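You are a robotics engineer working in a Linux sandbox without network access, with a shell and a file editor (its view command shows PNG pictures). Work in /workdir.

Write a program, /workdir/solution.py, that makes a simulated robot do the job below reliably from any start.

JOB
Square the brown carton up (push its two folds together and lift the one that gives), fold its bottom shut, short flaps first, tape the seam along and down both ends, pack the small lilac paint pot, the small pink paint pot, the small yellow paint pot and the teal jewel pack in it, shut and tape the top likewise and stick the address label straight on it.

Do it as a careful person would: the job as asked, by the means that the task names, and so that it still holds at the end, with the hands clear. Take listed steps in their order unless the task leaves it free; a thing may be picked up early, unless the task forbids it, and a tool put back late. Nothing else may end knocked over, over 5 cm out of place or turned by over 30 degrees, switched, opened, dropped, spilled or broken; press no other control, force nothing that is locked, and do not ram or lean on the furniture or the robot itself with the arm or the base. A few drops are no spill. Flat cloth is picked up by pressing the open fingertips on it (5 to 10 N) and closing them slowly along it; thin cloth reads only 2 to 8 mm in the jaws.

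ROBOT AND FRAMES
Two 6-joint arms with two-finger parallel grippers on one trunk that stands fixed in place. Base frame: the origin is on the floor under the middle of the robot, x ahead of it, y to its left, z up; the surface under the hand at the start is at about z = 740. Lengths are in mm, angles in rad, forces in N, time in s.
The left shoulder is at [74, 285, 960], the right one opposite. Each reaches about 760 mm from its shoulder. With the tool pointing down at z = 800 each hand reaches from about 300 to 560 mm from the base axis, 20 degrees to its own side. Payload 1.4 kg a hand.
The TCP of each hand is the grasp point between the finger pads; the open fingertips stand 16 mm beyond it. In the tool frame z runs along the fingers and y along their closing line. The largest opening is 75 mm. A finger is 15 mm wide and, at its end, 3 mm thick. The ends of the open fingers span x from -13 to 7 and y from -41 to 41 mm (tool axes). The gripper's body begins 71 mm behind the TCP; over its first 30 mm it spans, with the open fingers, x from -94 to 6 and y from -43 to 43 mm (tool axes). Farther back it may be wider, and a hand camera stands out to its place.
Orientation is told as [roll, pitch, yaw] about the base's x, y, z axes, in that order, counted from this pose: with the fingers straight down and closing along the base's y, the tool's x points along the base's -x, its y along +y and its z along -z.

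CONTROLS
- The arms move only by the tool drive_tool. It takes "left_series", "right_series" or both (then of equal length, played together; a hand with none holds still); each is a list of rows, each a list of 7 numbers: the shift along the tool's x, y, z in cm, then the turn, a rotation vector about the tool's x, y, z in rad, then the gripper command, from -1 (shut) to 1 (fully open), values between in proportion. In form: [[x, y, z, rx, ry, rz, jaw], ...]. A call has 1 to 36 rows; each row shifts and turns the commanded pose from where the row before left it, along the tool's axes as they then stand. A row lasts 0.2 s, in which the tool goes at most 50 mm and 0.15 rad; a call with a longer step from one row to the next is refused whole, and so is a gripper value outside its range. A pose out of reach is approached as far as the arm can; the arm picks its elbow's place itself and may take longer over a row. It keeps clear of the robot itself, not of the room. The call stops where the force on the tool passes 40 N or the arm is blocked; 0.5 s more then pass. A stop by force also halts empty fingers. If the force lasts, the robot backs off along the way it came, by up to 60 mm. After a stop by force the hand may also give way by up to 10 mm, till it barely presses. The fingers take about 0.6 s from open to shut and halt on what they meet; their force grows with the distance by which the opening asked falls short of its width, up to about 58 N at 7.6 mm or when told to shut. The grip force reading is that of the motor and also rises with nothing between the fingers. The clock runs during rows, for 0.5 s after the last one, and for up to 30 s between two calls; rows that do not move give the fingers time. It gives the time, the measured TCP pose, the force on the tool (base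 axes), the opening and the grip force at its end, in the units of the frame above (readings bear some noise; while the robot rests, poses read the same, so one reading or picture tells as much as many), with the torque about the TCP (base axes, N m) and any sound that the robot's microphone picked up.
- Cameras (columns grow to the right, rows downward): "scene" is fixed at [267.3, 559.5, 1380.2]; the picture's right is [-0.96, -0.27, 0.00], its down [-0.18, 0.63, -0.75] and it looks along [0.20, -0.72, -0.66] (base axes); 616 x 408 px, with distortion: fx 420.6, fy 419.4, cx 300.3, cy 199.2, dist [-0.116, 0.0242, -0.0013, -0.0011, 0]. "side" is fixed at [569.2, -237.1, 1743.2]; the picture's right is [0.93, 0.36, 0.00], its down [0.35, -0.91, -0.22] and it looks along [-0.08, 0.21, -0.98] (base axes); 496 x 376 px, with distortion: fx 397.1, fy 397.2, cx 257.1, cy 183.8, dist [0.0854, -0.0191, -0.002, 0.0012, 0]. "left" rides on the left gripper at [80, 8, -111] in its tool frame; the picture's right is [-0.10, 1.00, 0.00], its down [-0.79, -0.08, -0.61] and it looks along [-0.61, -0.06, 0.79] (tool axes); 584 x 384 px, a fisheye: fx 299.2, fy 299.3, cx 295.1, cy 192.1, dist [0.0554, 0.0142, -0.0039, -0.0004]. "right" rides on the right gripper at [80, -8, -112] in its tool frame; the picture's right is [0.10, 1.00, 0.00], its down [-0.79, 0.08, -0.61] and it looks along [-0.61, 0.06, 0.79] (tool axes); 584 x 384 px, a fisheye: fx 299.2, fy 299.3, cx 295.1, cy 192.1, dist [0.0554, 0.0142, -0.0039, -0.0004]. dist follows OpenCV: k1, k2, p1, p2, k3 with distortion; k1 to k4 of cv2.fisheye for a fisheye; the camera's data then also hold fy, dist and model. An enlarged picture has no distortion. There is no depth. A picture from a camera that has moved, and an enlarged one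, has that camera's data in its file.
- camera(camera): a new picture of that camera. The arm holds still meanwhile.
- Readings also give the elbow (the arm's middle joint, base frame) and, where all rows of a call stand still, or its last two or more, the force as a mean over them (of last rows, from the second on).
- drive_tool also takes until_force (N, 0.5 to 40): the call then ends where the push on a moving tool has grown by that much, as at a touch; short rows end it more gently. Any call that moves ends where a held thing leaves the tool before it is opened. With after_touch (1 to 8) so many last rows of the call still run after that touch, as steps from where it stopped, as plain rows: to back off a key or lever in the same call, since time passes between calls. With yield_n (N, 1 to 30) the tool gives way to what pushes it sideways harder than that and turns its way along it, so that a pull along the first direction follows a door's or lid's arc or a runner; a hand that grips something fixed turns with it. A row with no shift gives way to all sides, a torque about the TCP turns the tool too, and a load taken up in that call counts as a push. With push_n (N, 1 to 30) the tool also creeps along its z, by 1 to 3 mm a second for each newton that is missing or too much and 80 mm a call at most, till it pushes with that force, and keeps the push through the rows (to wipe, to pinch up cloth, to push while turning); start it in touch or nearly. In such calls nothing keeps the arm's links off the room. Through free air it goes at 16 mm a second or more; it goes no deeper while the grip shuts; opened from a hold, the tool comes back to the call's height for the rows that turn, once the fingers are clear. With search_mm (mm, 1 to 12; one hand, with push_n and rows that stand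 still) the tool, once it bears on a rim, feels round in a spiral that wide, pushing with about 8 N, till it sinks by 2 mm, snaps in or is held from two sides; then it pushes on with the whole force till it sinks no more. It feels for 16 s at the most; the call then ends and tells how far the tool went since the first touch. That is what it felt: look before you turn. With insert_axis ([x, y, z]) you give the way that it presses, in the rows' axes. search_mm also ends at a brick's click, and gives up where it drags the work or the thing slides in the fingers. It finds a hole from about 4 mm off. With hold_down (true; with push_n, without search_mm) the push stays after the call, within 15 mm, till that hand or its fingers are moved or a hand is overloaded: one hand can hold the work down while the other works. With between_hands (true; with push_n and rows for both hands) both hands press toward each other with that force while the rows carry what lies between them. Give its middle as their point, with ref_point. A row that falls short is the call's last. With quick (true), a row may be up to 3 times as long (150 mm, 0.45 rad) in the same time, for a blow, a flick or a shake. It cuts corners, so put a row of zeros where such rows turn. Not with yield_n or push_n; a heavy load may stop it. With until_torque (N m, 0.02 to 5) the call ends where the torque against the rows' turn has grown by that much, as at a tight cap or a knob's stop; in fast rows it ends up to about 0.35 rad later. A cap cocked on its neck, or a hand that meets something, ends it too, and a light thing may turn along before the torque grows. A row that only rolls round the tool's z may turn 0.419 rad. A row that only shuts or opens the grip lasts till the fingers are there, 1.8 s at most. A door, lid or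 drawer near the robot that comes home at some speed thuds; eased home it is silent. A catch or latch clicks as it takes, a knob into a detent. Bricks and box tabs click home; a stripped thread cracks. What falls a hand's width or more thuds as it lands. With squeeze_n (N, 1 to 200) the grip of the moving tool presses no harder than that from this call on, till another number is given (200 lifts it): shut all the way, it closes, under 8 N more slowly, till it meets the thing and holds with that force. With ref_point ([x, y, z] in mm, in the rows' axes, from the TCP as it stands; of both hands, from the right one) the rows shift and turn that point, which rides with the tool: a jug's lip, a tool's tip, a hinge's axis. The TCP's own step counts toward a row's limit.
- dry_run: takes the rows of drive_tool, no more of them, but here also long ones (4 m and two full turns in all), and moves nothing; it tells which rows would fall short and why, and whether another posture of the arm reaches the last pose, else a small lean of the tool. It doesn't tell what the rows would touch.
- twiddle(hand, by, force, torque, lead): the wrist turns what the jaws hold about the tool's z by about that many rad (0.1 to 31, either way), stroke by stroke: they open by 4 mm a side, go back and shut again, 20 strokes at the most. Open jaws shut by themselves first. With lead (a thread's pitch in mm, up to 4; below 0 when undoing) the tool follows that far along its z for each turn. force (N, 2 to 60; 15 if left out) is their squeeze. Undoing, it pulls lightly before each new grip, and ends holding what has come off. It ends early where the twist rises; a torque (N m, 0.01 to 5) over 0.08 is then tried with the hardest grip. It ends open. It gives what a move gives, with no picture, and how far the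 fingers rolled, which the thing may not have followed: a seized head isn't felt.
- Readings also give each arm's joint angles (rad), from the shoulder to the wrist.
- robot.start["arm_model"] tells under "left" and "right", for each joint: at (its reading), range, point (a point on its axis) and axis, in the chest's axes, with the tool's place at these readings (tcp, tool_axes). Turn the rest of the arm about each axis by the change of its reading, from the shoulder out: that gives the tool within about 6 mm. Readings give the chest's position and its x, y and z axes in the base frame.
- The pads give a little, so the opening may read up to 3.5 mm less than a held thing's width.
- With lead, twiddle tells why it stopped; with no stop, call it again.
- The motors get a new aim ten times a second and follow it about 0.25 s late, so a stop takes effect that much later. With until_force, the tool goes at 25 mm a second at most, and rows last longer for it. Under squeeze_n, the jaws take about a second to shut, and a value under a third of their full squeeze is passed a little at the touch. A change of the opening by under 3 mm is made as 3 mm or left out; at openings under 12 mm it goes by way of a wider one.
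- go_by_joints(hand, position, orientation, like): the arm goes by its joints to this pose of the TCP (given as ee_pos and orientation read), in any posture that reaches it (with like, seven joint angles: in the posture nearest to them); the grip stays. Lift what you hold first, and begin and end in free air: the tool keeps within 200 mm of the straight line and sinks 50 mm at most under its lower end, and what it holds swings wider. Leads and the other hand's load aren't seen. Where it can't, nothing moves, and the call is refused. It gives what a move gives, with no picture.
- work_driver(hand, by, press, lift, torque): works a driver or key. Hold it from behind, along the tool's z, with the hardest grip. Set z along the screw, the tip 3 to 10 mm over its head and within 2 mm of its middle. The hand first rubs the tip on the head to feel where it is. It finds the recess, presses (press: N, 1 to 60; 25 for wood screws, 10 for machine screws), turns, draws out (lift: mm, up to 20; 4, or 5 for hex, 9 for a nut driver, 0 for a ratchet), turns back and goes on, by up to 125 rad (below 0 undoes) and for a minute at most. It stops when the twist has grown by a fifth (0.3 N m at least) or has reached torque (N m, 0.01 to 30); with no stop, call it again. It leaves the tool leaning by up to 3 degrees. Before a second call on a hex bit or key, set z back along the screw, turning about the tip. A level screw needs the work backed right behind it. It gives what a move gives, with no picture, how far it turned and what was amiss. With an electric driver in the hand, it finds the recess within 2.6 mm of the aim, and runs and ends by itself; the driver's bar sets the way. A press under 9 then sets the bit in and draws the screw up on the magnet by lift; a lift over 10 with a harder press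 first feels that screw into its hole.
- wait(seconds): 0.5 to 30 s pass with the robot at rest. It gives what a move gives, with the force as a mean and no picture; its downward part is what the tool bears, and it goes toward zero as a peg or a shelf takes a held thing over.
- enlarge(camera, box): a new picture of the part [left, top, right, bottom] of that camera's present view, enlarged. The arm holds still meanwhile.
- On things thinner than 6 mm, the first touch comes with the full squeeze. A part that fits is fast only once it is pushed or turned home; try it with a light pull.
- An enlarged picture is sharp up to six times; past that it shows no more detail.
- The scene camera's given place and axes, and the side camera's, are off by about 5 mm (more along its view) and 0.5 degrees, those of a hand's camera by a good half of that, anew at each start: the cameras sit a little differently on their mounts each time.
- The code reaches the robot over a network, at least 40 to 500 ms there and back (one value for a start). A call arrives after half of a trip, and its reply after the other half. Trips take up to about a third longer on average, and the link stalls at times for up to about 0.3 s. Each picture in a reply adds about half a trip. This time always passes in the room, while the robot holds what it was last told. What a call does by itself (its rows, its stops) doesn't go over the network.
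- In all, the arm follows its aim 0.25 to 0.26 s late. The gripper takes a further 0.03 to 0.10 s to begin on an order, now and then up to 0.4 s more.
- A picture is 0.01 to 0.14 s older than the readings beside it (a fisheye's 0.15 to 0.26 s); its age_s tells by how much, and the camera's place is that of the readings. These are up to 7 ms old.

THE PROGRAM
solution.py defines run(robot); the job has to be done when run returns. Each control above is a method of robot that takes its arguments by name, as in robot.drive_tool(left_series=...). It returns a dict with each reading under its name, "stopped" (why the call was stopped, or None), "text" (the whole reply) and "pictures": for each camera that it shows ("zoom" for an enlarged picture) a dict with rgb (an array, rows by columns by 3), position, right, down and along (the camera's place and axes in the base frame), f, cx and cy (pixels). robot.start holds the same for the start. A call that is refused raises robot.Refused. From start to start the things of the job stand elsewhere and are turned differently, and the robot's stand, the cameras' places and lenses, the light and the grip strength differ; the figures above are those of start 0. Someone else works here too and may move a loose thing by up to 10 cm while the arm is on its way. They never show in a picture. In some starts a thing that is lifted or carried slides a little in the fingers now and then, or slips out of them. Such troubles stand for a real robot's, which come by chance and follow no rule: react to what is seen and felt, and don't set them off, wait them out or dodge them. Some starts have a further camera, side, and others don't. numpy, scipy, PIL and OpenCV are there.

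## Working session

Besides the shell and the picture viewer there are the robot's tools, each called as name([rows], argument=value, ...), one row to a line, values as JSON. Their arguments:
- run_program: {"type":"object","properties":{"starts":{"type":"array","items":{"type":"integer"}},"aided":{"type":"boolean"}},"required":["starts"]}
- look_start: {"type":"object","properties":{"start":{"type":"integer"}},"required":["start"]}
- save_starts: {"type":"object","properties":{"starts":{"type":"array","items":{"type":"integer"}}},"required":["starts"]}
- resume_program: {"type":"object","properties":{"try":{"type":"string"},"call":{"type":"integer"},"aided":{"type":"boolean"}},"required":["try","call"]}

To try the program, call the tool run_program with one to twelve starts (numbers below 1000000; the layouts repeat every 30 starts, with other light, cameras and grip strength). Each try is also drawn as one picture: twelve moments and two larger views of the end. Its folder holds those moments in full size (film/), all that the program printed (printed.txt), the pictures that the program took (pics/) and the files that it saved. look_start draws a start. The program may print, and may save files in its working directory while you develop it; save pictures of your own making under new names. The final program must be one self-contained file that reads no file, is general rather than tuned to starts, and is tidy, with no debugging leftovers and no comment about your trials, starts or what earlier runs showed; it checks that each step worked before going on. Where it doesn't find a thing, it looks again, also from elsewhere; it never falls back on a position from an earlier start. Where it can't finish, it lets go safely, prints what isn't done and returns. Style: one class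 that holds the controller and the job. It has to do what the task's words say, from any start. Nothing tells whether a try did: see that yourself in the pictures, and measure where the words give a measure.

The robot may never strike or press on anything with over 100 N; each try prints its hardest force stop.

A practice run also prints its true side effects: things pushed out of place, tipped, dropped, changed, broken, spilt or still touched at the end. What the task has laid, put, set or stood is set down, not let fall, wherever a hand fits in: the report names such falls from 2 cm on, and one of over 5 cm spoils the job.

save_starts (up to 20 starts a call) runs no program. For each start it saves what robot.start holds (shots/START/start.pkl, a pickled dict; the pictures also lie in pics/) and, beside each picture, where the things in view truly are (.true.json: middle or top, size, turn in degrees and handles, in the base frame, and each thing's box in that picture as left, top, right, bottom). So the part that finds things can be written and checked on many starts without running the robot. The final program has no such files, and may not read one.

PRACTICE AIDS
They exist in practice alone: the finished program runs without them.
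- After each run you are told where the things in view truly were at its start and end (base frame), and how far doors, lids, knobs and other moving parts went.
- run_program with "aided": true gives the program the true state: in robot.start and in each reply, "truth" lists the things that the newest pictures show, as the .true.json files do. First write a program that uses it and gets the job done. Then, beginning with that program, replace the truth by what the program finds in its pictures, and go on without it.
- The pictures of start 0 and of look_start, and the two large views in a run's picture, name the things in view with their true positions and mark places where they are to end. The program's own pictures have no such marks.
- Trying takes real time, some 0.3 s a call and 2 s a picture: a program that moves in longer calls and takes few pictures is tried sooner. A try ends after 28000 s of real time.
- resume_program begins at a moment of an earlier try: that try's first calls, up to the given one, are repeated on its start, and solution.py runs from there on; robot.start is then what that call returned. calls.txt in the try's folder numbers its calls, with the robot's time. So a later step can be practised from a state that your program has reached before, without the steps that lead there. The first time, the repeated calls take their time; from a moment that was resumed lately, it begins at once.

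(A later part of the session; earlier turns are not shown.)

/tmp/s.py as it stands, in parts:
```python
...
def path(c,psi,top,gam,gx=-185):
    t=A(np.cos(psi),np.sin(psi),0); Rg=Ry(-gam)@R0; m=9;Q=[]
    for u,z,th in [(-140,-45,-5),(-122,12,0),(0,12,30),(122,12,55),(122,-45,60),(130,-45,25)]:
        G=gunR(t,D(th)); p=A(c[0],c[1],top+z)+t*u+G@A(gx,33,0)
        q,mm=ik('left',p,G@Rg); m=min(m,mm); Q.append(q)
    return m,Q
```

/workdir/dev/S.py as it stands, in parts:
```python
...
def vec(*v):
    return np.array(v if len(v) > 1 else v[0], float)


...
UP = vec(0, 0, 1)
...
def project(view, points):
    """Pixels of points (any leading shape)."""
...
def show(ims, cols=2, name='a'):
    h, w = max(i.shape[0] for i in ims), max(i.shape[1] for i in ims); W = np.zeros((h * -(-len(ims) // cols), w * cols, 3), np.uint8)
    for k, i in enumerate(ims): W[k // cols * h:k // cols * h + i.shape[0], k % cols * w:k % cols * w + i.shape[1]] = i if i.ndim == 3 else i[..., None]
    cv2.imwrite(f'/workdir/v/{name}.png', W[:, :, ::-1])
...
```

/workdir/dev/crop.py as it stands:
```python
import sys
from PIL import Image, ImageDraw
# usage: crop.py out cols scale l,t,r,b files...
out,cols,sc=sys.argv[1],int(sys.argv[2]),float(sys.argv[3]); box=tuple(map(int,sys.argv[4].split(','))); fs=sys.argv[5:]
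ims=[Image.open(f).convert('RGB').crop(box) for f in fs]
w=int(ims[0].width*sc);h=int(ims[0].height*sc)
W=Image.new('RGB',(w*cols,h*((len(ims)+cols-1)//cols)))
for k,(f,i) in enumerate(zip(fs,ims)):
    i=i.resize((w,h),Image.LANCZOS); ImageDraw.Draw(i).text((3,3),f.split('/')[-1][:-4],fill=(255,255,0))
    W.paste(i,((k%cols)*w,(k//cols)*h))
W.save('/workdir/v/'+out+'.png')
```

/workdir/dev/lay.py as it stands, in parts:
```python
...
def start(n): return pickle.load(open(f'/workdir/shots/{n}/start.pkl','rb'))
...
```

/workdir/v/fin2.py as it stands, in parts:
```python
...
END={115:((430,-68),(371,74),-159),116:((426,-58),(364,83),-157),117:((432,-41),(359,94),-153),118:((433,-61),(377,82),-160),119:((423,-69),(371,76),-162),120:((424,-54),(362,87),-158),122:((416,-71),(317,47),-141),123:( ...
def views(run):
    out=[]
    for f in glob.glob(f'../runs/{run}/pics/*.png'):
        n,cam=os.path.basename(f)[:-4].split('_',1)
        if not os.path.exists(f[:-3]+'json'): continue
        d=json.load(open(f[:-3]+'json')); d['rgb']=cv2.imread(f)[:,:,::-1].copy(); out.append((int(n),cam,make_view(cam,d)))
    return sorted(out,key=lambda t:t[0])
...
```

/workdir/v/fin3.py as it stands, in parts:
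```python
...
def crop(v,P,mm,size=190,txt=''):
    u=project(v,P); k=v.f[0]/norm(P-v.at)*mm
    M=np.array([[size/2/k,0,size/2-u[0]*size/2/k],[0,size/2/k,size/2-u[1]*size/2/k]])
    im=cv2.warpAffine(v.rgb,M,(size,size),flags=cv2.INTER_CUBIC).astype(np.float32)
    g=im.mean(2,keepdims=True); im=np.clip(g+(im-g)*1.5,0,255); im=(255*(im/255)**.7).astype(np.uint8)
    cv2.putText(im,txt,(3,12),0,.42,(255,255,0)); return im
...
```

```bash
cd /workdir/v; export OMP_NUM_THREADS=1; cat > fin4.py <<'E'
from fin3 import *
def tapeness(im):
    h=cv2.cvtColor(im,cv2.COLOR_RGB2HSV); return ((h[...,0]>9)&(h[...,0]<24)&(h[...,1]>135)&(h[...,2]>110))
if __name__=='__main__':
    ims=[]
    for n in END:
        V=views(f'114_start{n}'); last=V[-1][0]; P=vec(405,15,905); cand=[]
        for k,cam,v in V:
            if cam=='scene' and .3*last<k<.62*last:
                u=project(v,P+13*UP).astype(int); r=v.rgb[max(u[1]-45,0):u[1]+45,max(u[0]-45,0):u[0]+45]
                cand.append((tapeness(r).mean(),k,v))
        cand.sort(key=lambda t:-t[0]); seen=[]
        for s,k,v in cand:
            if len(seen)<2 and all(abs(k-j)>8 for j in seen): seen.append(k); ims.append(crop(v,P-30*UP,175,txt=f'{n} {k}'))
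    show(ims,6)
E
timeout 300 python3 fin4.py
```

```text
(no output)
```

View /workdir/v/a.png

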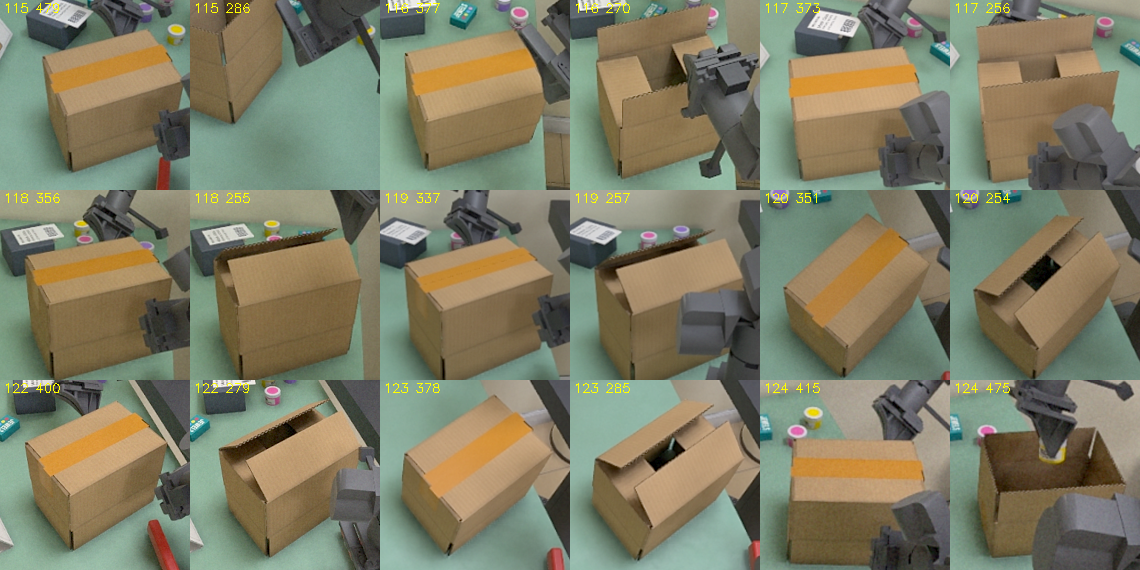

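```bash
cd /workdir; awk '$2>1085 && $2<1235 {printf "%s %s %s;", $1,$2,substr($4,1,3)}' runs/114_start121/calls.txt; echo; cat > dev/pk.py <<'E'
"""pk.py run cam t0 t1 cols scale l,t,r,b : that camera's pictures between two times"""
import sys,os,subprocess
run,cam,t0,t1=sys.argv[1],sys.argv[2],float(sys.argv[3]),float(sys.argv[4]); calls=[l.split() for l in open(f'/workdir/runs/{run}/calls.txt') if l[0].isdigit()]
pics=sorted((f for f in os.listdir(f'/workdir/runs/{run}/pics') if f.endswith('png') and not f.startswith('000')),key=lambda f:int(f.split('_')[0]))
shots=[c for c in calls if c[3] in('camera','enlarge')][-len(pics):]
sel=[(c,f) for c,f in zip(shots,pics) if t0<=float(c[1])<=t1 and cam in f]
print([(c[0],c[1],f[:-4]) for c,f in sel])
subprocess.run(['python3','/workdir/dev/crop.py','a',*sys.argv[5:8],*[f'/workdir/runs/{run}/pics/'+f for c,f in sel]])
E
python3 dev/pk.py 114_start121 scene 1080 1230 4 0.5 0,0,616,408; grep -n "KINDS = " -B2 -A22 src/b_see.py; cat src/b_const.py | sed -n 1,83p
```

```text
655 1087.8 dri;656 1088.0 cam;657 1088.2 cam;658 1088.3 cam;659 1088.5 cam;660 1089.8 dri;661 1090.8 dri;662 1092.5 dri;663 1094.5 dri;664 1096.3 dri;665 1096.4 cam;666 1096.6 cam;667 1096.8 cam;668 1097.0 cam;669 1099.9 dri;670 1105.9 dri;671 1106.0 cam;672 1106.2 cam;673 1106.4 cam;674 1106.6 cam;675 1107.9 dri;676 1108.9 dri;677 1110.0 dri;678 1111.8 dri;679 1112.8 dri;680 1114.8 dri;681 1116.7 dri;682 1124.3 dri;683 1124.4 cam;684 1124.6 cam;685 1131.3 dri;686 1132.9 dri;687 1134.0 dri;688 1135.4 dri;689 1136.6 dri;690 1138.5 dri;691 1140.1 dri;692 1141.8 dri;693 1141.9 cam;694 1142.1 cam;695 1142.3 cam;696 1142.4 cam;697 1144.0 dri;698 1145.0 dri;699 1146.1 dri;700 1147.9 dri;701 1148.9 dri;702 1151.0 dri;703 1152.8 dri;704 1155.3 dri;705 1156.1 go_;706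 1161.8 dri;707 1162.6 go_;708 1167.4 dri;709 1168.6 dri;710 1170.8 dri;711 1171.8 dri;712 1173.6 dri;713 1175.4 dri;714 1179.5 dri;715 1179.6 cam;716 1179.8 cam;717 1179.9 cam;718 1181.8 dri;719 1182.0 cam;720 1182.1 cam;721 1182.3 cam;722 1186.4 dri;723 1186.5 cam;724 1186.7 cam;725 1186.9 cam;726 1191.4 dri;727 1191.5 cam;728 1191.7 cam;729 1191.9 cam;730 1193.4 dri;731 1195.1 dri;732 1198.2 dri;733 1201.4 dri;734 1201.5 cam;735 1201.7 cam;736 1201.9 cam;737 1202.1 cam;738 1202.3 cam;739 1202.5 cam;740 1202.7 cam;741 1202.9 cam;742 1205.9 dri;743 1210.8 dri;744 1210.9 cam;745 1211.1 cam;746 1211.3 cam;747 1216.4 dri;748 1221.5 dri;749 1221.6 cam;750 1222.0 cam;751 1222.1 cam;752 1222.3 cam;753 1224.3 dri;754 1225.9 dri;755 1226.0 cam;756 1226.2 cam;757 1226.4 cam;758 1226.6 cam;759 1229.6 dri;760 1231.6 dri;761 1231.8 cam;762 1231.9 cam;763 1232.1 cam;764 1232.3 cam;
[('656', '1088.0', '681_scene'), ('665', '1096.4', '690_scene'), ('671', '1106.0', '696_scene'), ('684', '1124.6', '709_scene'), ('693', '1141.9', '718_scene'), ('715', '1179.6', '740_scene'), ('719', '1182.0', '744_scene'), ('723', '1186.5', '748_scene'), ('727', '1191.5', '752_scene'), ('734', '1201.5', '759_scene'), ('738', '1202.3', '763_scene'), ('744', '1210.9', '769_scene'), ('749', '1221.6', '774_scene'), ('755', '1226.0', '780_scene')]
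224-# look to the next, the blocks (low, high) that it fills, and the least share of its outline that has to match.
225-Kind = namedtuple('Kind', 'marks yaws model spread blocks least', defaults=[.5])
226:KINDS = {f'{colour} pot': Kind([(colour, 778, ring(10)), ('white', 778, ring(20))], [0],
227-                               lambda colour=colour: [(colour, flat(ring(16, count=20), 778.5))], (.01,),
228-                               lambda: [((-21, -21, TABLE), (21, 21, 778))]) for colour in ('lilac', 'pink', 'yellow')}
229-KINDS['jewel pack'] = Kind(
230-    [('teal', 766, lattice((-31, 31), (-18, 0, 18))), ('teal', 750, lattice((-28, 0, 28), (-15, 15)))], range(0, 180, 10),
231-    lambda: [('teal', slab(-35, 35, -22.5, 22.5, TABLE, 766))], (8,), lambda: [((-35, -23, TABLE), (35, 23, 766))], .38)
232-KINDS['label'] = Kind(
233-    [('white', 815, lattice((-52, -25, 0, 25, 52), (-33, 33))),
234-     ('dark', 815, np.vstack([lattice((-15, 20, 55), (-48, 48)), lattice([70], (-30, 0, 30))]))], range(-60, 80, 6),
235-    lambda: [('white', flat([(-58, -38.5), (58, -38.5), (58, 38.5), (-58, 38.5)], 815.5))], (4,),
236-    lambda: [((-36, -60, TABLE), (88, 60, 815)), ((-57, -38, 813), (0, 38, 816))], .28)
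237-KINDS['tape gun'] = Kind(
238-    [('red', 795, ring(24, -105, 60)), ('red', 772, lattice(range(-285, -170, 20), (28, 38)))], range(-40, 130, 4),
239-    lambda: [('red', flat(ring(37, -105, 60, 20), 794)), ('red', slab(-293, -164.5, 23.5, 43.5, 752, 786))], (4,),
240-    lambda: [((-295, 22, TABLE), (-160, 44, 786)), ((-160, 5, TABLE), (-50, 114, 798)), ((-60, -13, TABLE), (13, 50, 795))])
241-KINDS['blank'] = Kind(
242-    [('brown', 748, lattice(range(-248, 110, 43), (-114, 0, 114))),
243-     ('green', TABLE, np.vstack([lattice(range(-248, 110, 43), (-140, 140)), lattice((-275, 125), range(-100, 101, 40))]))],
244-    range(30, 210, 4), lying_carton, (4, 3), lying_blocks)
245-KINDS['carton'] = Kind(None, None, standing_carton, (5, .01, 3, 8, 8, 8, 8), standing_blocks)
246-KINDS['upended carton'] = Kind(None, None, lambda: [('brown', slab(-100, 78, -78.5, 78.5, TABLE, 967))], (5,),
247-                               lambda: [((-102, -80, TABLE), (80, 80, 968))])
248-KINDS['card'] = Kind(
# ---------------------------------------------------------------- hands and things

GOODS = ('lilac pot', 'pink pot', 'yellow pot', 'jewel pack')
OPEN = 75.0
FINGERTIPS = vec([7, -38.5, 15.3], [7, 38.5, 15.3])     # as a hand camera sees the open ones
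TIP_CORNERS = vec([(x, y, 16) for x in (-4, 7) for y in (-2.5, 2.5)])
CHEST = block(np.zeros(3), np.eye(3), (-200, -440, 780), (168, 440, 865))
SHOULDER = {h: block(BASE[h], np.eye(3), (-52, -52, -100), (52, 52, 70)) for h in HANDS}
PARK = {h: Way(vec(215, 385 * SIDE[h], 1020), aim(0, 12)) for h in HANDS}
SURVEY = {
    'left': [[.43, .52, 1.35, .71, 2.29, -.28], [.65, -.37, 2.29, .6, 2.1, -1.39],
             [.18, .41, 2.66, -1.34, 1.64, -1.84], [-.17, -.12, 1.73, 1.08, 1.18, .99],
             [.74, -.3, 2.6, .19, 2.13, 1.3], [-.15, .57, 2.24, -.96, .66, 1.5],
             [-.41, -.43, 2.53, .67, .66, -.94], [-.28, .81, 1.29, .96, .31, -.84]],
    'right': [[-.17, .23, 2.06, .7, .53, .36], [.07, .01, 2.75, -.88, .53, 1.69],
              [.59, -.4, 2.08, .74, 1.48, 1.54], [0, 1, .95, 1.09, .37, .18],
              [-.43, -.14, 2.86, -.68, .49, -1.89], [.83, -.01, 2.78, -.66, 2.13, -1.55],
              [-.12, -.2, 1.81, 1.11, 1.12, -1.8], [.4, .47, 1.1, .95, 1.68, -.52]]}
# Spread of the errors: shift and turn of a fixed camera or an arm's base; for an arm also its
# joint offsets and the shift and turn of its camera.
HAND_SPREAD = vec([6] * 3 + [.008, .008, .002] + [.015] * 3 + [.04] * 3 + [3] * 3 + [.005] * 3)
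FIXED_SPREAD = vec([7] * 3 + [.009] * 3)


WORK = vec(400, 20)                                     # where both arms work best
PACKING = vec(380, -40)                                 # where the right hand gets upright into the carton
STILL = np.zeros(3)
NOTHING = np.zeros((0, 4))
SLACK = 8                                               # by which the blank slides up to the left fingertip
LABEL_ASIDE = -30                                       # from the seam to the label's middle
BAR = 22                                                # N with which a hand holds the carton down for taping
STEEP = 30                                              # greatest tilt of a grasp that suits the packing
AMPLE = 14                                              # mm of room that are enough for any move


def tip_at(point, R, force=STILL, jaw=0):
    return Way(vec(point) - 16 * R[:, 2], R, jaw, vec(force))


def touch(point, R, toward, force=STILL, jaw=0):
    """The way whose fingertip bears on a face at the point, coming at it along toward."""
    weight = np.exp(TIP_CORNERS @ (toward @ R) / 1.5)
    return Way(vec(point) - R @ (weight @ TIP_CORNERS / weight.sum()), R, jaw, vec(force))


def shifted(way, shift, **changes):
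    return way._replace(p=way.p + shift, **changes)


def carried(place, ways):
    """Ways given in a thing's frame, in the base frame."""
    G = turn('z', place.yaw)
    return [way._replace(p=place.at + G @ way.p, R=G @ way.R, force=G @ way.force) for way in ways]


def towed(way, start, end, drag=0):
    """Ways that take a hand along with a thing from one place to another, in the frame of the first."""
    shift, swing = (end.at - start.at) @ turn('z', start.yaw), end.yaw - start.yaw
    ways = [carried(Place(shift * share, swing * share), [way])[0] for share in np.linspace(0, 1, 5)]
    return [w._replace(force=w.force + drag * unit(ways[-1].p - way.p + 1e-6)) for w in ways]


def hinged(inward, angle):
    """For a flap folded inward by an angle: the direction from its hinge to its edge, and that of folding on."""
    sin, cos = math.sin(deg(angle)), math.cos(deg(angle))
    return inward * sin + UP * cos, inward * cos - UP * sin


def beside(R, out):
    """Whether a shut hand with its fingertip on a wall keeps clear of that wall."""
    spheres = gripper(0)
    points = (spheres[:, :3] - 16 * UP) @ R.T
    return (points @ out - spheres[:, 3] + 7 > .12 * norm(points)).all()


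class Trouble(Exception):
    """A step cannot be done."""


class HeldUp(Trouble):
    """An arm does not get to where it should go."""
```

View /workdir/v/a.png

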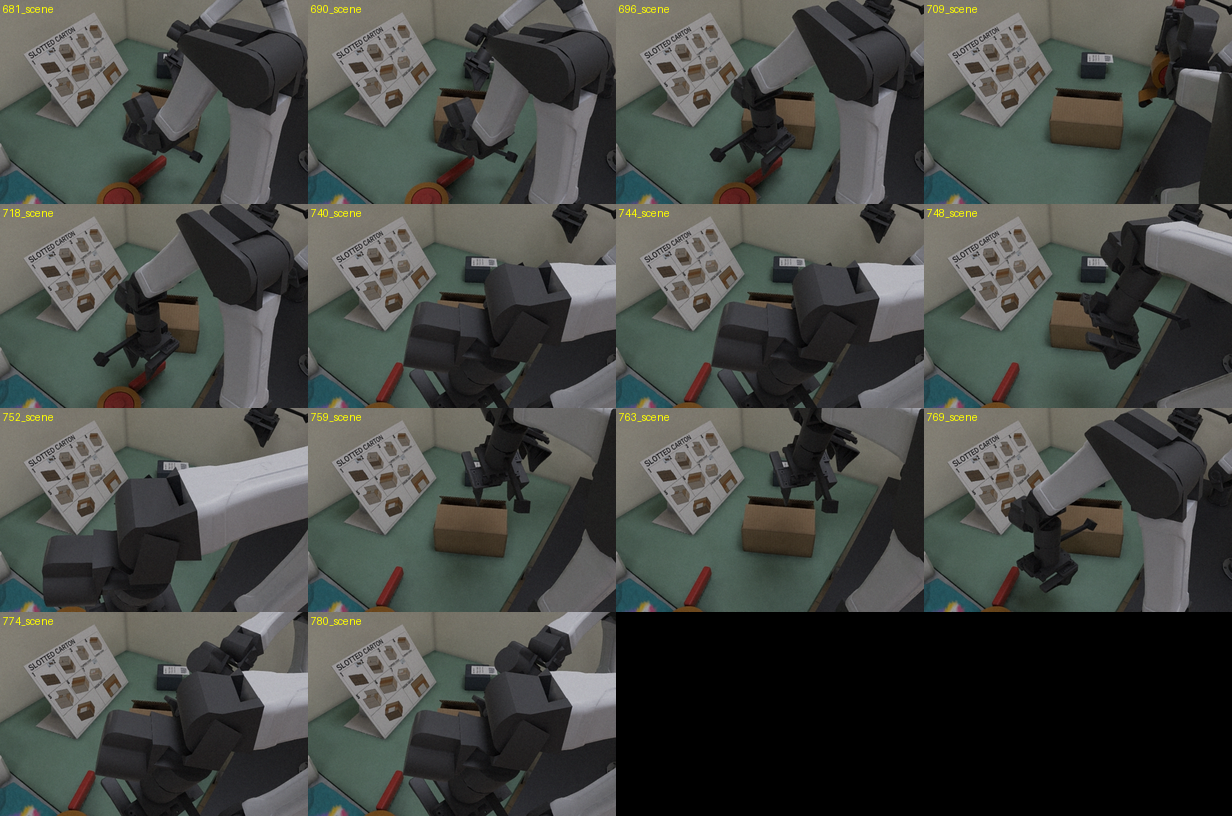

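```bash
cd /workdir; python3 - <<'E'
import subprocess
fs=[f'runs/114_start121/pics/{n}.png' for n in '708_left 719_side 720_left 741_side 742_left 746_left 750_left 754_left'.split()]
import os; print([os.path.exists(f) for f in fs])
subprocess.run(['python3','dev/crop.py','a','4','0.55','0,0,584,384',*[f for f in fs if os.path.exists(f)]])
E
grep -n "^MAP\|^def scout" -A14 src/b_see.py | head -70; sed -n 1,60p src/g_goods.py
```

```text
[True, True, True, True, True, True, True, True]
7:MAP_LOW, MAP_STEP, MAP_SIZE = vec(80, -620), 4, (250, 330)
8:MAP = grid(vec(*MAP_LOW, 0), vec(0, MAP_STEP, 0), vec(MAP_STEP, 0, 0), *MAP_SIZE[::-1])
9-Place = namedtuple('Place', 'at yaw shape match doubt', defaults=((), 1, None))
10-
11-
12-def tints(rgb):
13-    logs = np.log(cv2.GaussianBlur(rgb.astype(np.float32), (0, 0), .6) + 3)
14-    return np.dstack([logs[..., 0] - logs[..., 1], logs[..., 2] - logs[..., 1], logs[..., 1]])
15-
16-
17-def table_tint(pictures):
18-    pixels = np.vstack([tints(rgb)[::4, ::4].reshape(-1, 3) for rgb in pictures])
19-    return np.median(pixels[(abs(pixels[:, 0] + .25) < .15) & (pixels[:, 1] < -.02) & (pixels[:, 2] > 4)], 0).astype(np.float32)
20-
21-
22-def likeness(tint, colour):
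--
49:def scout(views, marks, yaws, allowed):
50-    """The likeliest places for a pattern of (colour, height, points) among the allowed cells of the map."""
51-    maps = [np.pad(votes(views, colour, z), 100, constant_values=-1) for colour, z, _ in marks]
52-    scores = np.zeros((len(yaws), *MAP_SIZE), np.float32)
53-    for yaw, score in zip(yaws, scores):
54-        for plane, (_, _, points) in zip(maps, marks):
55-            for i, j in (vec(points) @ turn('z', yaw)[:2, :2].T / MAP_STEP + 100.5).astype(int):
56-                score += plane[i:i + MAP_SIZE[0], j:j + MAP_SIZE[1]] / len(points) / len(marks)
57-    best = np.where(allowed, scores.max(0), -1)
58-    for _ in range(3):
59-        cell = np.unravel_index(best.argmax(), MAP_SIZE)
60-        yield Place(MAP[cell], yaws[scores[:, cell[0], cell[1]].argmax()], (), best[cell])
61-        best[norm(MAP - MAP[cell]) < 70] = -1
62-
63-
    # ------------------------------------------------------------ the goods

    @staticmethod
    def grasping(hand, name, azimuth, tilt, sideways=0):
        R = lean(azimuth, sideways, tilt)
        way = Way(UP * 773, R, 64, STILL)
        if name == 'jewel pack':
            skew = wrap(azimuth, 180)
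            way = Way(UP * (758 + abs(sideways) / 2) - 9 * heading(azimuth - skew), R, min(66 + abs(skew) / 2, OPEN), STILL)
        above = shifted(way, UP * 55 - R[:, 2] * 15)
        return [above], [shifted(way, UP * 30)], [way], [shifted(way, UP * 22, jaw=0)]

    def grasps(self, name, place, most=90):
        """The styles in which to take a thing, tilted by so much at the most; first those that suit its packing."""
        ahead = bearing(place.at - BASE['right']) - place.yaw
        if name == 'jewel pack':
            square = ahead - wrap(ahead, 180)
            styles = itertools.product([square + d for d in (0, 15, -15, 30, -30)] + [square + 180], range(-24, 61, 8), (0, 12, -12))
            cost = lambda azimuth, tilt, sideways: abs(tilt - 14) + 1.5 * abs(wrap(azimuth, 180)) + 1.5 * abs(sideways)
        else:
            styles = itertools.product([ahead + d for d in range(-75, 76, 15)], range(-18, 65, 6), (0, 15, -15))
            cost = lambda azimuth, tilt, sideways: abs(tilt - 16) + .15 * abs(azimuth - ahead) + 5 * abs(sideways)
        return [(name, *style) for style in sorted(styles, key=lambda style: cost(*style)) if style[1] <= most]

    @staticmethod
    def dragging(hand, top, shift, R):
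        """A fingertip presses on a thing's top, behind its middle, and draws it along."""
        way = touch(top * UP - 9 * unit(shift), R, -UP)
        drawn = [shifted(way, shift * share, force=2 * unit(shift) - 3 * UP) for share in (.05, .5, 1)]
        return ([shifted(way, 45 * UP + shift / 3)], [shifted(way, 12 * UP)], [way._replace(force=-3 * UP)], drawn,
                [shifted(way, shift), shifted(way, shift + 15 * UP), shifted(way, 1.3 * shift + 45 * UP)])

    def draw_in(self, name):
        """Drag one of the goods that the right hand cannot grasp to where it does better."""
        place, top = self.places[name], 2 * self.middle(name)[2] - TABLE
        others = [b for other, parts in self.things.items() if other != name for b in parts]
        best, most, before = None, -8, self.access(name)
        for shift in np.c_[np.vstack([ring(70, count=14), ring(45, count=9)]), np.zeros(23)]:
            end = place._replace(at=place.at + turn('z', place.yaw) @ shift)
            gap = min(room(shell(sum(self.on_the_way(name, place, end, 0)[1:], [])), others).min() + 5, self.inset(end.at) - 30)
            after = self.access(name, place=end) if gap > 0 else before
            if after < before + 6:
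                continue
            for h in HANDS:
                ahead, lack = bearing(place.at - BASE[h]) - place.yaw, min(AMPLE - min(after, AMPLE), 20) / 4
                task = {h: (self.dragging, [(top, shift, aim(ahead + d, tilt, roll))
                                            for tilt in (40, 57, 66, 75) for roll in (0, 60, -60, 90, -90) for d in (0, 15, -15)])}
                value = min(AMPLE, gap, self.rehearse(name, place, [task], floor=most + lack)[0]) - lack
                if value > most + .1:
                    best, most = task, value
        if best is None:
            raise Trouble(f'the {name} is out of reach')
        plan = self.approach(name, best)
        self.follow(plan, 1, step=12)
        self.settle(*plan)
        self.follow(plan, 2, step=4, hold=2)
        self.follow(plan, 3, step=5, hold=2)
        self.follow(plan, 4, step=10)

    def take(self, name, depth=0):
```

View /workdir/v/a.png

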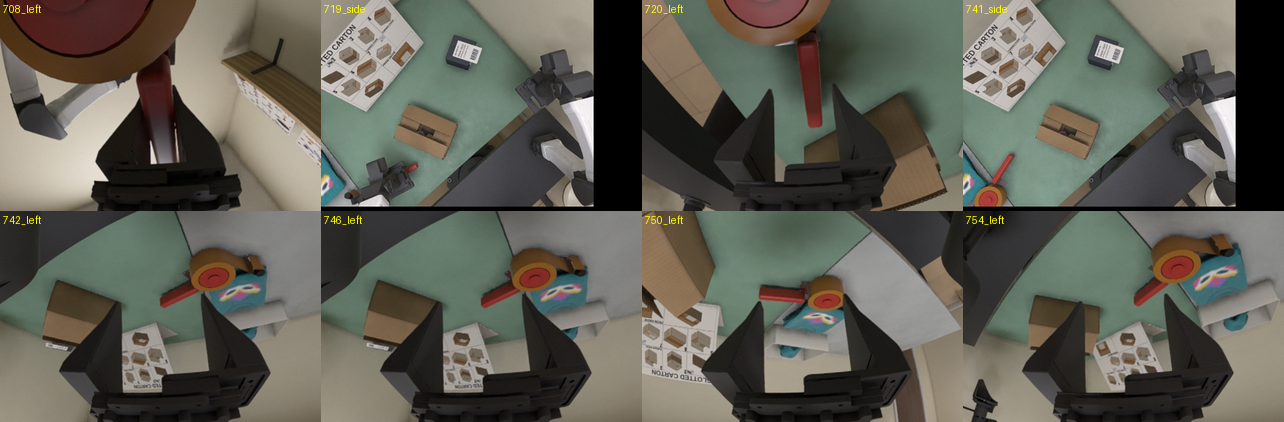

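```bash
cd /workdir; cat > solution.py <<'E'
def run(robot):
    print(robot.start['text'][:900])
    for c in ('scene', 'side', 'left'):
        robot.camera(camera=c)
E
```

```text
(no output)
```

resume_program(try="114_start121", call=704)

```text
start 121: the program ran to its end; ended at 1156 s after 3 calls; force stops 0; side effects: none; picture: runs/116_start121/film.png
truly, at the start (base frame, mm): brown carton middle [515.0, 31.0, 742.0], turned -119.0 degrees; small lilac paint pot middle [593.0, -219.0, 759.0], turned 5.0 degrees; brown carton inside top [476.0, 52.0, 818.0], turned -119.0 degrees; small pink paint pot middle [360.0, -230.0, 759.0], turned -63.0 degrees; small yellow paint pot middle [394.0, -416.0, 759.0], turned 32.0 degrees; teal jewel pack middle [297.0, -333.0, 753.0], turned 39.0 degrees; address label middle [562.0, -359.0, 815.0], turned -59.0 degrees; brown carton back bottom flap middle [365.0, -58.0, 751.0], turned to 0.0 degrees (shut 90.0, open 0.0); brown carton right bottom flap middle [352.0, -91.0, 744.0], turned to -0.0 degrees (shut 90.0, open 0.0); brown carton front bottom flap middle [437.0, 73.0, 742.0], turned to 0.0 degrees (shut 90.0, open 0.0); brown carton left bottom flap middle [458.0, 102.0, 748.0], turned to 0.0 degrees (shut 90.0, open 0.0); brown carton back wall middle [443.0, -101.0, 751.0], turned to 178.0 degrees (shut 90.0, open 0.0); brown carton right wall middle [426.0, -132.0, 744.0], turned to 2.0 degrees (shut 90.0, open 0.0); brown carton left wall middle [532.0, 61.0, 748.0], turned to 2.0 degrees (shut 90.0, open 0.0); red tape gun middle [392.0, 268.0, 769.0], turned 14.0 degrees; brown carton back top flap middle [521.0, -143.0, 751.0], turned to 0.0 degrees (shut 90.0,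 open 0.0)
truly, at the end (base frame, mm): brown carton middle [443.0, -66.0, 792.0], turned -154.0 degrees; brown carton inside top [410.0, 3.0, 748.0], turned -154.0 degrees; small pink paint pot middle [418.0, 45.0, 765.0], turned -70.0 degrees; small yellow paint pot middle [376.0, 21.0, 765.0], turned -101.0 degrees; address label middle [562.0, -359.0, 815.0], turned -59.0 degrees; red tape gun middle [429.0, 395.0, 769.0], turned 109.0 degrees; brown carton back top flap middle [386.0, 45.0, 868.0], turned to 50.0 degrees (shut 90.0, open 0.0); brown carton left top flap middle [475.0, 35.0, 837.0], turned to 93.7 degrees (shut 90.0, open 0.0); brown carton back wall middle [373.0, 71.0, 792.0], turned to 91.0 degrees (shut 90.0, open 0.0); brown carton left wall middle [509.0, 52.0, 792.0], turned to 89.0 degrees (shut 90.0, open 0.0); folded teal t-shirt middle [567.0, 497.0, 771.0], turned -87.0 degrees; folded teal t-shirt middle [575.0, 501.0, 750.0], turned -91.0 degrees; brown carton left bottom flap middle [475.0, 35.0, 745.0], turned to 89.8 degrees (shut 90.0, open 0.0); brown carton back bottom flap middle [390.0, 37.0, 742.0], turned to 90.1 degrees (shut 90.0, open 0.0); brown carton front top flap middle [431.0, -40.0, 869.0], turned to 47.7 degrees (shut 90.0, open 0.0); brown carton right top flap middle [342.0, -29.0, 841.0], turned to 87.7 degrees (shut 90.0, open 0.0)
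truly, parts that move: brown carton back bottom flap turns from 90 (shut) to 0 (open) degrees: 0 at the start, -1.2 to 90.4 on the way, 90.1 at the end; brown carton right bottom flap turns from 90 (shut) to 0 (open) degrees: -0 at the start, -0 to 156.4 on the way, 89.8 at the end; brown carton front bottom flap turns from 90 (shut) to 0 (open) degrees: 0 at the start, -0.4 to 90.5 on the way, 90.1 at the end; brown carton left bottom flap turns from 90 (shut) to 0 (open) degrees: 0 at the start, 0 to 164.3 on the way, 89.8 at the end; brown carton back wall turns from 90 (shut) to 0 (open) degrees: 178 at the start, 45 to 178 on the way, 91 at the end; brown carton right wall turns from 90 (shut) to 0 (open) degrees: 2 at the start, 2 to 135 on the way, 89 at the end; brown carton left wall turns from 90 (shut) to 0 (open) degrees: 2 at the start, 2 to 135 on the way, 89 at the end; brown carton back top flap turns from 90 (shut) to 0 (open) degrees: 0 at the start, -1.6 to 90.4 on the way, 50 at the end
t: 1155.3
left_ee_pos: [467.7, 277.4, 926.6]
left_orientation: [0.545, -0.237, -1.437]
left_ft_force: [-0.1, -0.1, -3.7]
left_torque: [-0.01, 0.08, -0.06]
left_width: 0.0
left_grasp_force: 37.8
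left_joint angles: [0.133, 0.106, 0.0, 2.051, 0.396, 1.513, -1.22]
left_elbow: [107.9, 294.0, 1222.0]
right_ee_pos: [216.8, -385.9, 1021.6]
right_orientation: [-0.014, -0.234, -0.019]
right_ft_force: [1.4, -0.8, 0.7]
right_torque: [0.04, -0.04, -0.04]
right_width: 74.9
right_grasp_force: 0.2
right_joint angles: [-0.48, -0.384, 0.0, 1.951, 1.36, 1.48, -0.45]
right_elbow: [-10.0, -263.9, 1205.1]
left joints allow a turn about the tool's z of: [0.698, -3.491]
chest position: [-0.1, -0.0, 959.9]
chest axes: [[1.0, 0.0, 0.0], [0.0, 1.0, 0.0], [0.0, 0.0, 1.0]]
stopped in row 9 (left hand): the held thing left the tool; the commanded pose is now the measured one
```

```bash
cd /workdir; cp v/final_114.py solution.py; ls runs/116_start121/pics
```

```text
755_scene.json
755_scene.png
756_side.json
756_side.png
757_left.json
757_left.png
```

```bash
cd /workdir; for d in runs/{093,096,100,102,103,112}_start*; do n=$(grep -c "left the tool" $d/log.txt 2>/dev/null); [ "${n:-0}" -gt 0 ] && { echo "== $d $n"; grep "left the tool" $d/log.txt | cut -c1-150 | head -4; }; done; ls -d runs/{093,096,100,102,103,112}_start* | wc -l; sed -n 60,221p src/g_goods.py
```

```text
== runs/093_start4 1
#622 note: 'stopped in row 1 (right hand): the held thing left the tool; the commanded pose is now the measured one' stopped in row 1 (right hand): th
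== runs/096_start18 1
#71 note: 'stopped in row 1 (right hand): the held thing left the tool; the commanded pose is now the measured one' stopped in row 1 (right hand): the
== runs/100_start29 1
#48 note: 'stopped in row 3 (right hand): the held thing left the tool; the commanded pose is now the measured one' stopped in row 3 (right hand): the
== runs/103_start93 2
#642 note: 'stopped in row 4 (right hand): the held thing left the tool; the commanded pose is now the measured one' stopped in row 4 (right hand): th
#643   leg 3 r err [0. 0. 0.] F [-0. -0.  0.] w46 stopped in row 4 (right hand): the held thing left the tool; the commanded pose is now the measured 
== runs/112_start108 1
#46 note: 'stopped in row 3 (right hand): the held thing left the tool; the commanded pose is now the measured one' stopped in row 3 (right hand): the
48
    def take(self, name, depth=0):
        """Pick up one of the goods."""
        for _ in range(6):
            self.stand_by('left')
            self.watch('right', self.middle(name), 230)
            place = self.locate(name, ['right'])
            if self.access(name) < -4:
                self.draw_in(name)
                continue
            task = {'right': (self.grasping, self.grasps(name, place, STEEP if self.access(name, STEEP) >= 5 else 90))}
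            if depth < 2:
                self.clear_for(name, task, depth + 1)
            plan = self.approach(name, task)
            self.follow(plan, 1, step=15)
            self.settle('right')
            self.follow(plan, 2, step=8)
            self.settle('right', tries=1)
            self.relieve('right')
            self.grip('right', 0, squeeze_n=14)
            place, (p, R) = self.places[name], self.pose('right')
            if 36 < self.width('right') < 52:
                if name == 'jewel pack':
                    place = place._replace(yaw=place.yaw + wrap(bearing(R[:, 1]) - 90 - place.yaw, 180))
                place = place._replace(at=place.at - R[:, 1] * (1, 1, 0) * ((self.middle(name) - p) @ R[:, 1]))
                self.hold = hold_of(name, place, (p, R))
                self.held, self.cargo['right'] = (name, R.T @ turn('z', place.yaw)), self.hold[1]
                self.things.pop(name)
                self.follow(plan, 3, step=8, hold=2)
                if self.holds(name):
                    return
            else:
                self.grip('right', plan['right'][0][0].jaw)
                self.follow(plan, 0, step=15)
        raise Trouble(f'the {name} does not come up')

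    def relieve(self, hand):
        """Let a hand that has met the table early stop pressing on it, so that its fingers can move."""
        short = self.pose(hand)[0][2] - self.goal[hand].p[2]
        if short > 3:
            self.move(**{hand: shifted(self.goal[hand], (short + 1) * UP)}, hold=1)

    def holds(self, name):
        """Whether the right hand still has it; if not, it is taken to lie under the hand."""
        if self.width('right') > 30:
            return True
        self.held = self.cargo['right'] = None
        self.move(right=shifted(self.goal['right'], UP * 50, jaw=OPEN))
        self.note(name, self.places[name]._replace(at=self.goal['right'].p * (1, 1, 0)))
        return False

    def let_go(self):
        self.grip('right', 56)
        self.held = self.cargo['right'] = None

    def free_spots(self, name, passed, blocks, toward):
        """Places for one of the goods, out of the way of some spheres and blocks, each after its cost."""
        spots = MAP[::5, ::5].reshape(-1, 3)
        reach = norm((spots - BASE['right'])[:, :2])
        spots = spots[(self.inset(spots) > 42) & (reach > 200) & (reach < 620)]
        probes = np.c_[spots + UP * 760, np.full(len(spots), 42 if name == 'jewel pack' else 24)]
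        others = [CHEST] + [b for other, parts in self.things.items() if other != name for b in parts]
        gap = np.min([clearance(probes, b) for b in others + blocks], 0)
        low = passed[passed[:, 2] - passed[:, 3] < 800]
        if len(low):
            gap = np.minimum(gap, (spatial.distance.cdist(probes[:, :2], low[:, :2]) - low[:, 3]).min(1) - probes[:, 3])
        reach = norm((spots - BASE['right'])[:, :2])
        cost = (4 * np.maximum(55 - gap, 0) + 2 * np.maximum(reach - 440, 0) + 2 * np.maximum(290 - reach, 0)
                + 3 * np.maximum(270 - norm(spots - vec(*WORK, 0)), 0) + .2 * norm(spots - toward))
        return [(cost[k], spots[k]) for k in np.argsort(cost) if gap[k] > 15][:60]

    def setting(self, name, passed, blocks):
        """The legs by which the right hand sets what it holds down at the best free spot."""
        old, R, best, least = self.places[name].at, self.pose('right')[1], None, math.inf
        for (cost, spot), swing in itertools.product(self.free_spots(name, passed, blocks, old) + [(900, old)], (0, 30, -30, 60, -60)):
            G = turn('z', bearing(spot - BASE['right']) - bearing(old - BASE['right']) + swing) @ R
            way = Way(spot + UP * TABLE - G @ self.hold[0], G, 0, STILL, NOTHING)
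            ways = shifted(way, UP * 55), shifted(way, UP * 14), shifted(way, UP * 1.5), shifted(way, UP * 50, jaw=56)
            floor = AMPLE - (least - cost) / 20
            with self.reserving(blocks):
                value = min(AMPLE, self.ease('right', [ways[0], ways[1]._replace(jaw=56), ways[3]], ('table', *HANDS), floor))
            if value > floor:
                best, least = [[way] for way in ways], cost + 20 * (AMPLE - value)
        return best

    def set_down(self, passed=NOTHING, blocks=()):
        """Set what the right hand holds down at a free spot; False if it is lost on the way."""
        name, axes = self.held
        plan = {'right': self.setting(name, passed, list(blocks))}
        if not self.convey(name, plan['right'][0][0]):
            return False
        self.follow(plan, 1, step=12)
        self.settle('right', tries=1)
        self.follow(plan, 2, step=5)
        p, R = self.pose('right')
        self.let_go()
        self.note(name, Place((p + R @ self.hold[0]) * (1, 1, 0), bearing(R @ axes[:, 0])))
        self.follow(plan, 3, step=15)
        return True

    def relocate(self, name, passed, blocks, depth=0):
        """Set one of the goods down elsewhere, within easy reach."""
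        for _ in range(3):
            self.take(name, depth)
            if self.set_down(passed, blocks):
                return
        raise Trouble(f'the {name} keeps slipping')

    def convey(self, name, way):
        """Carry what the right hand holds to a pose; False if it is lost on the way."""
        inward = unit((BASE['right'] - self.goal['right'].p) * (1, 1, 0))
        lifts = [shifted(self.goal['right'], UP * 35 + inward * back) for back in (0, 15, 30, -15)]
        self.move(right=max(lifts, key=lambda lift: min(5, self.ease('right', [lift], ['table']))), step=12)
        for via in self.route('right', way):
            for _ in range(3):
                if not self.holds(name):
                    return False
                if not self.move(right=via, step=30, by_joints=True):
                    break
        return self.holds(name)

    @contextlib.contextmanager
    def reserving(self, blocks):
        self.things['reserved'] = blocks
        try:
            yield
        finally:
            del self.things['reserved']

    def access(self, name, tilt=90, place=None):
        """The room that there is to take one of the goods with the hand tilted by no more than so much."""
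        place = place or self.places[name]
        return self.rehearse(name, place, [{'right': (self.grasping, self.grasps(name, place, tilt))}], (*GOODS, 'blank'))[0]

    def gather(self):
        """While the blank lies flat, move those of the goods that would be hard to get at beside the standing carton."""
        places = self.usual(PACKING + (0, 1.6 * self.table.yaw), 50 - self.table.yaw / 2), self.usual(WORK + (25, 0), 25)
        blocks = [block(place.at, turn('z', place.yaw), (-120, -85, TABLE), (120, 85, 920)) for place in places]
        for name in sorted(GOODS, key=lambda name: norm(self.middle(name) - BASE['right'])):
            with self.reserving(blocks):
                later = self.access(name)
            if later < min(self.access(name) - 3, 9) or name in self.in_the_way(NOTHING, blocks):
                self.relocate(name, NOTHING, blocks)

    def make_room(self, passed, blocks, depth=0, spare=None):
        for name in self.in_the_way(passed, blocks):
            if name != spare:
                self.relocate(name, passed, blocks, depth)

    def clear_for(self, name, task, depth=0):
        if self.rehearse(name, self.places[name], [task])[0] < 3:
            self.make_room(self.rehearse(name, self.places[name], [task], GOODS)[1], [], depth, spare=name)

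    def position(self, name, mover, ideal, swings, tasks, feet, sweep=0):
        """Clear a place at which some tasks can be done, and have the mover bring a thing there."""
        for bonus in (70, 100, 130, 160, 200, 250, 300, 300):
            station, stop = self.choose_station(name, ideal, swings, tasks, feet, sweep, bonus)
            way = self.on_the_way(name, self.places[name], stop, 0, 9) + self.on_the_way(name, stop, station, sweep, 9)
            self.make_room(self.rehearse(name, station, tasks, GOODS)[1], sum(way, []))
            if station is self.places[name]:
                return
            mover(stop)
ls: cannot access 'runs/102_start*': No such file or directory
```

```bash
cd /workdir; cat src/k_pack.py
```

```text
    # ------------------------------------------------------------ turning over and packing

    @staticmethod
    def flipping(hand, R, upended):
        """Pinched near its near end, the carton swings down, is set on its far edge and rolls on onto its taped bottom.

        One that has come to stand on its far end is pinched at the same spot, and goes on from there.
        """
        out = vec(0, SIDE[hand], 0)

        def pinch(x, z, spin, gap=0, force=5.5):
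            return touch(vec(x, 0, z) + out * (78.5 + gap), turn('y', spin) @ R, -out, -force * out)

        first, *lift = [(-15, 932, -25)] if upended else [(-85, 826, 0), (-70, 880, -5), (-40, 935, -15)]
        arc = [(-15 + 220 * s, TABLE + 220 * c, 10) for c, s, _ in map(heading, (10, 20, 30, 38))]
        return ([shifted(pinch(*first, 35, 0), 12 * UP)], [pinch(*first, 12, 0)], [pinch(*first)],
                [pinch(*point) for point in (*lift, (-15, 972, -25), (-15, 972, 10))],
                [pinch(*point) for point in (*arc, (125, 880, 10), (125, 838, 10))], [pinch(125, 838, 10, 0, 0), pinch(125, 845, 10, 40, 0)])

    def turning(self, upended=False):
        return {h: (self.flipping, [(R, upended) for R in self.pinches(vec(0, SIDE[h], 0), bearing(vec(*WORK, 0) - BASE[h]) - 25)])
                for h in HANDS}

    def roll_over(self, name):
        """One try at turning the carton; notes the places at which it may then stand."""
        plan, place = self.approach(name, self.turning(name != 'carton')), self.places[name]
        self.follow(plan, 1, step=12)
        self.settle(*HANDS)
        self.follow(plan, 2, step=4, hold=2)
        self.follow(plan, 3, step=7, swing=.05, hold=3)
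        if norm(self.pose('left')[0] - self.pose('right')[0]) < norm(self.goal['left'].p - self.goal['right'].p) - 18:
            self.move(**{h: shifted(self.goal[h], 40 * SIDE[h] * heading(place.yaw + 90), force=STILL) for h in HANDS})
        else:
            self.follow(plan, 4, step=6, swing=.05, hold=3)
            self.follow(plan, 5, step=10)
        self.note('carton', Place(place.at + 38 * heading(place.yaw), place.yaw, UPRIGHT))
        self.note('upended carton', Place(place.at, place.yaw))

    def flip(self):
        """Turn the carton over, until it stands with its tape out of sight."""
        for tries_left in range(4, -1, -1):
            states = {name: self.places[name] for name in ('carton', 'upended carton') if name in self.places}
            name = self.tell_apart(states) if len(states) > 1 else next(iter(states))
            if name == 'carton' and self.places[name].shape[0] < 880:
                if not bottom_is_up(self.pictures_of(self.middle(name)), self.places[name]):
                    return
                self.note(name, self.places[name]._replace(shape=BOTTOM_UP))
            if tries_left:
                if name == 'carton':
                    self.set_up(25, range(-24, 25, 6), [self.turning()], sweep=50)
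                self.roll_over(name)
        raise Trouble('the carton does not turn over')

    @staticmethod
    def lowering(hand, slot, hold, sideways, tilt):
        """The hand goes into the carton nearly upright, and leans there so that what it holds comes down at a slot."""
        (foot, cargo), R = hold, lean(0, sideways, tilt)
        way = Way(vec(*slot, FLOOR + 3 - ((cargo[:, :3] - foot) @ R[2]).min()) - R @ foot, R, 0, STILL, cargo)
        down = [way._replace(p=vec(x, way.p[1] * share, way.p[2] + height), R=lean(0, sideways, upright))
                for x, share, height, upright in ((5, .3, 968 - way.p[2], 20), (6, .7, 88, 6),
                                                   (way.p[0] / 2, .9, 60, tilt / 2.5), (way.p[0] + 1, 1, 40, tilt - 3))]
        return down[:1], down[1:], [way], [w._replace(jaw=56, cargo=NOTHING) for w in down[::-1]]

    def packing(self, slot, hold):
        """The task of setting one of the goods in the carton, in the styles that keep best off its walls."""
        sides = [block(STILL, turn('z', angle), (half, -200, TABLE), (half + 99, 200, RIM['top'] + FLAP))
                 for angle, half in ((0, 110), (180, 110), (90, 75), (-90, 75))]

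        def room_left(style):
            way, spheres = self.lowering('right', *style)[2][0], gripper(56)
            return room(np.c_[way.p + spheres[:, :3] @ way.R.T, spheres[:, 3]], sides).min()

        styles = [(slot, hold, math.copysign(sideways, slot[1]), tilt) for sideways in (17, 20) for tilt in range(9, 25, 3)]
        return {'right': (self.lowering, sorted(styles, key=room_left, reverse=True)[:2])}

    def lower_into(self, name, slot):
        """Take what the right hand holds down to a slot; returns the plan, or None if the thing is lost on the way."""
        for more in (0, 3, 6):
            task = self.packing(slot + more * np.sign(slot) * (1, .5), self.hold)
            plan = self.approach('carton', task)
            if not self.holds(name):
                return None
            self.follow(plan, 1, step=12)
            self.settle('right')
            self.follow(plan, 2, step=6)
            self.settle('right', tries=1)
            off = self.pose('right')[0] - plan['right'][2][0].p
            if off[2] < 6 + more and norm(off[:2]) < 7 + more:
                return plan
            self.move(right=plan['right'][1][::-1] + plan['right'][0], step=14)
        raise Trouble(f'the {name} does not get down to the carton\'s floor')

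    def put_in(self, name, side):
        slot = vec(38 if name == 'jewel pack' else 29, 35 * side)
        for _ in range(4):
            if self.access(name, STEEP) < 5:
                self.relocate(name, NOTHING, [])
            self.take(name)
            over = carried(self.places['carton'], self.lowering('right', *self.packing(slot, self.hold)['right'][1][0])[0])[0]
            plan = self.convey(name, over) and self.lower_into(name, slot)
            if plan:
                self.let_go()
                self.follow(plan, 3, step=14, hold=4)
                carton = self.places['carton']
                place, views = Place(carton.at + turn('z', carton.yaw) @ vec(*slot, FLOOR - TABLE), carton.yaw), self.pictures_of(self.middle('carton'))
                inside = fit(views, KINDS[name].model, place, (8, 10), 16).match > .35
                astray = None if inside else self.search(views, name, norm(MAP - carton.at) > 140)
                if astray is None:
                    return self.packed.append(name)
                self.note(name, astray)
        raise Trouble(f'the {name} does not get into the carton')

    def pack(self):
        """The hand reaches only the carton's far half, so the carton is turned round between two pairs of goods."""
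        def handiness(name):
            task = {'right': (self.grasping, self.grasps(name, self.places[name])[:12])}
            return min(self.rehearse(name, self.places[name], [task], floor=0)[0], 10) - norm(self.places[name].at - BASE['right']) / 100

        hold = hold_of(GOODS[0], Place(STILL, 0), self.grasping('right', GOODS[0], 0, 16)[2][0])
        for yaw, side in ((35, 1), (35, -1), (52, 1), (52, -1))[len(self.packed):]:
            self.set_up(yaw, (-10, 0, 10), [self.packing(vec(29, 35 * side), hold)], PACKING, overhang=35)
            self.put_in(max((name for name in GOODS if name not in self.packed), key=handiness), side)
            if len(self.packed) == 2:
                place = self.places['carton']
                self.note('carton', place._replace(yaw=place.yaw + 180, shape=(*place.shape[:2], *np.roll(place.shape[2:], 2))))
```

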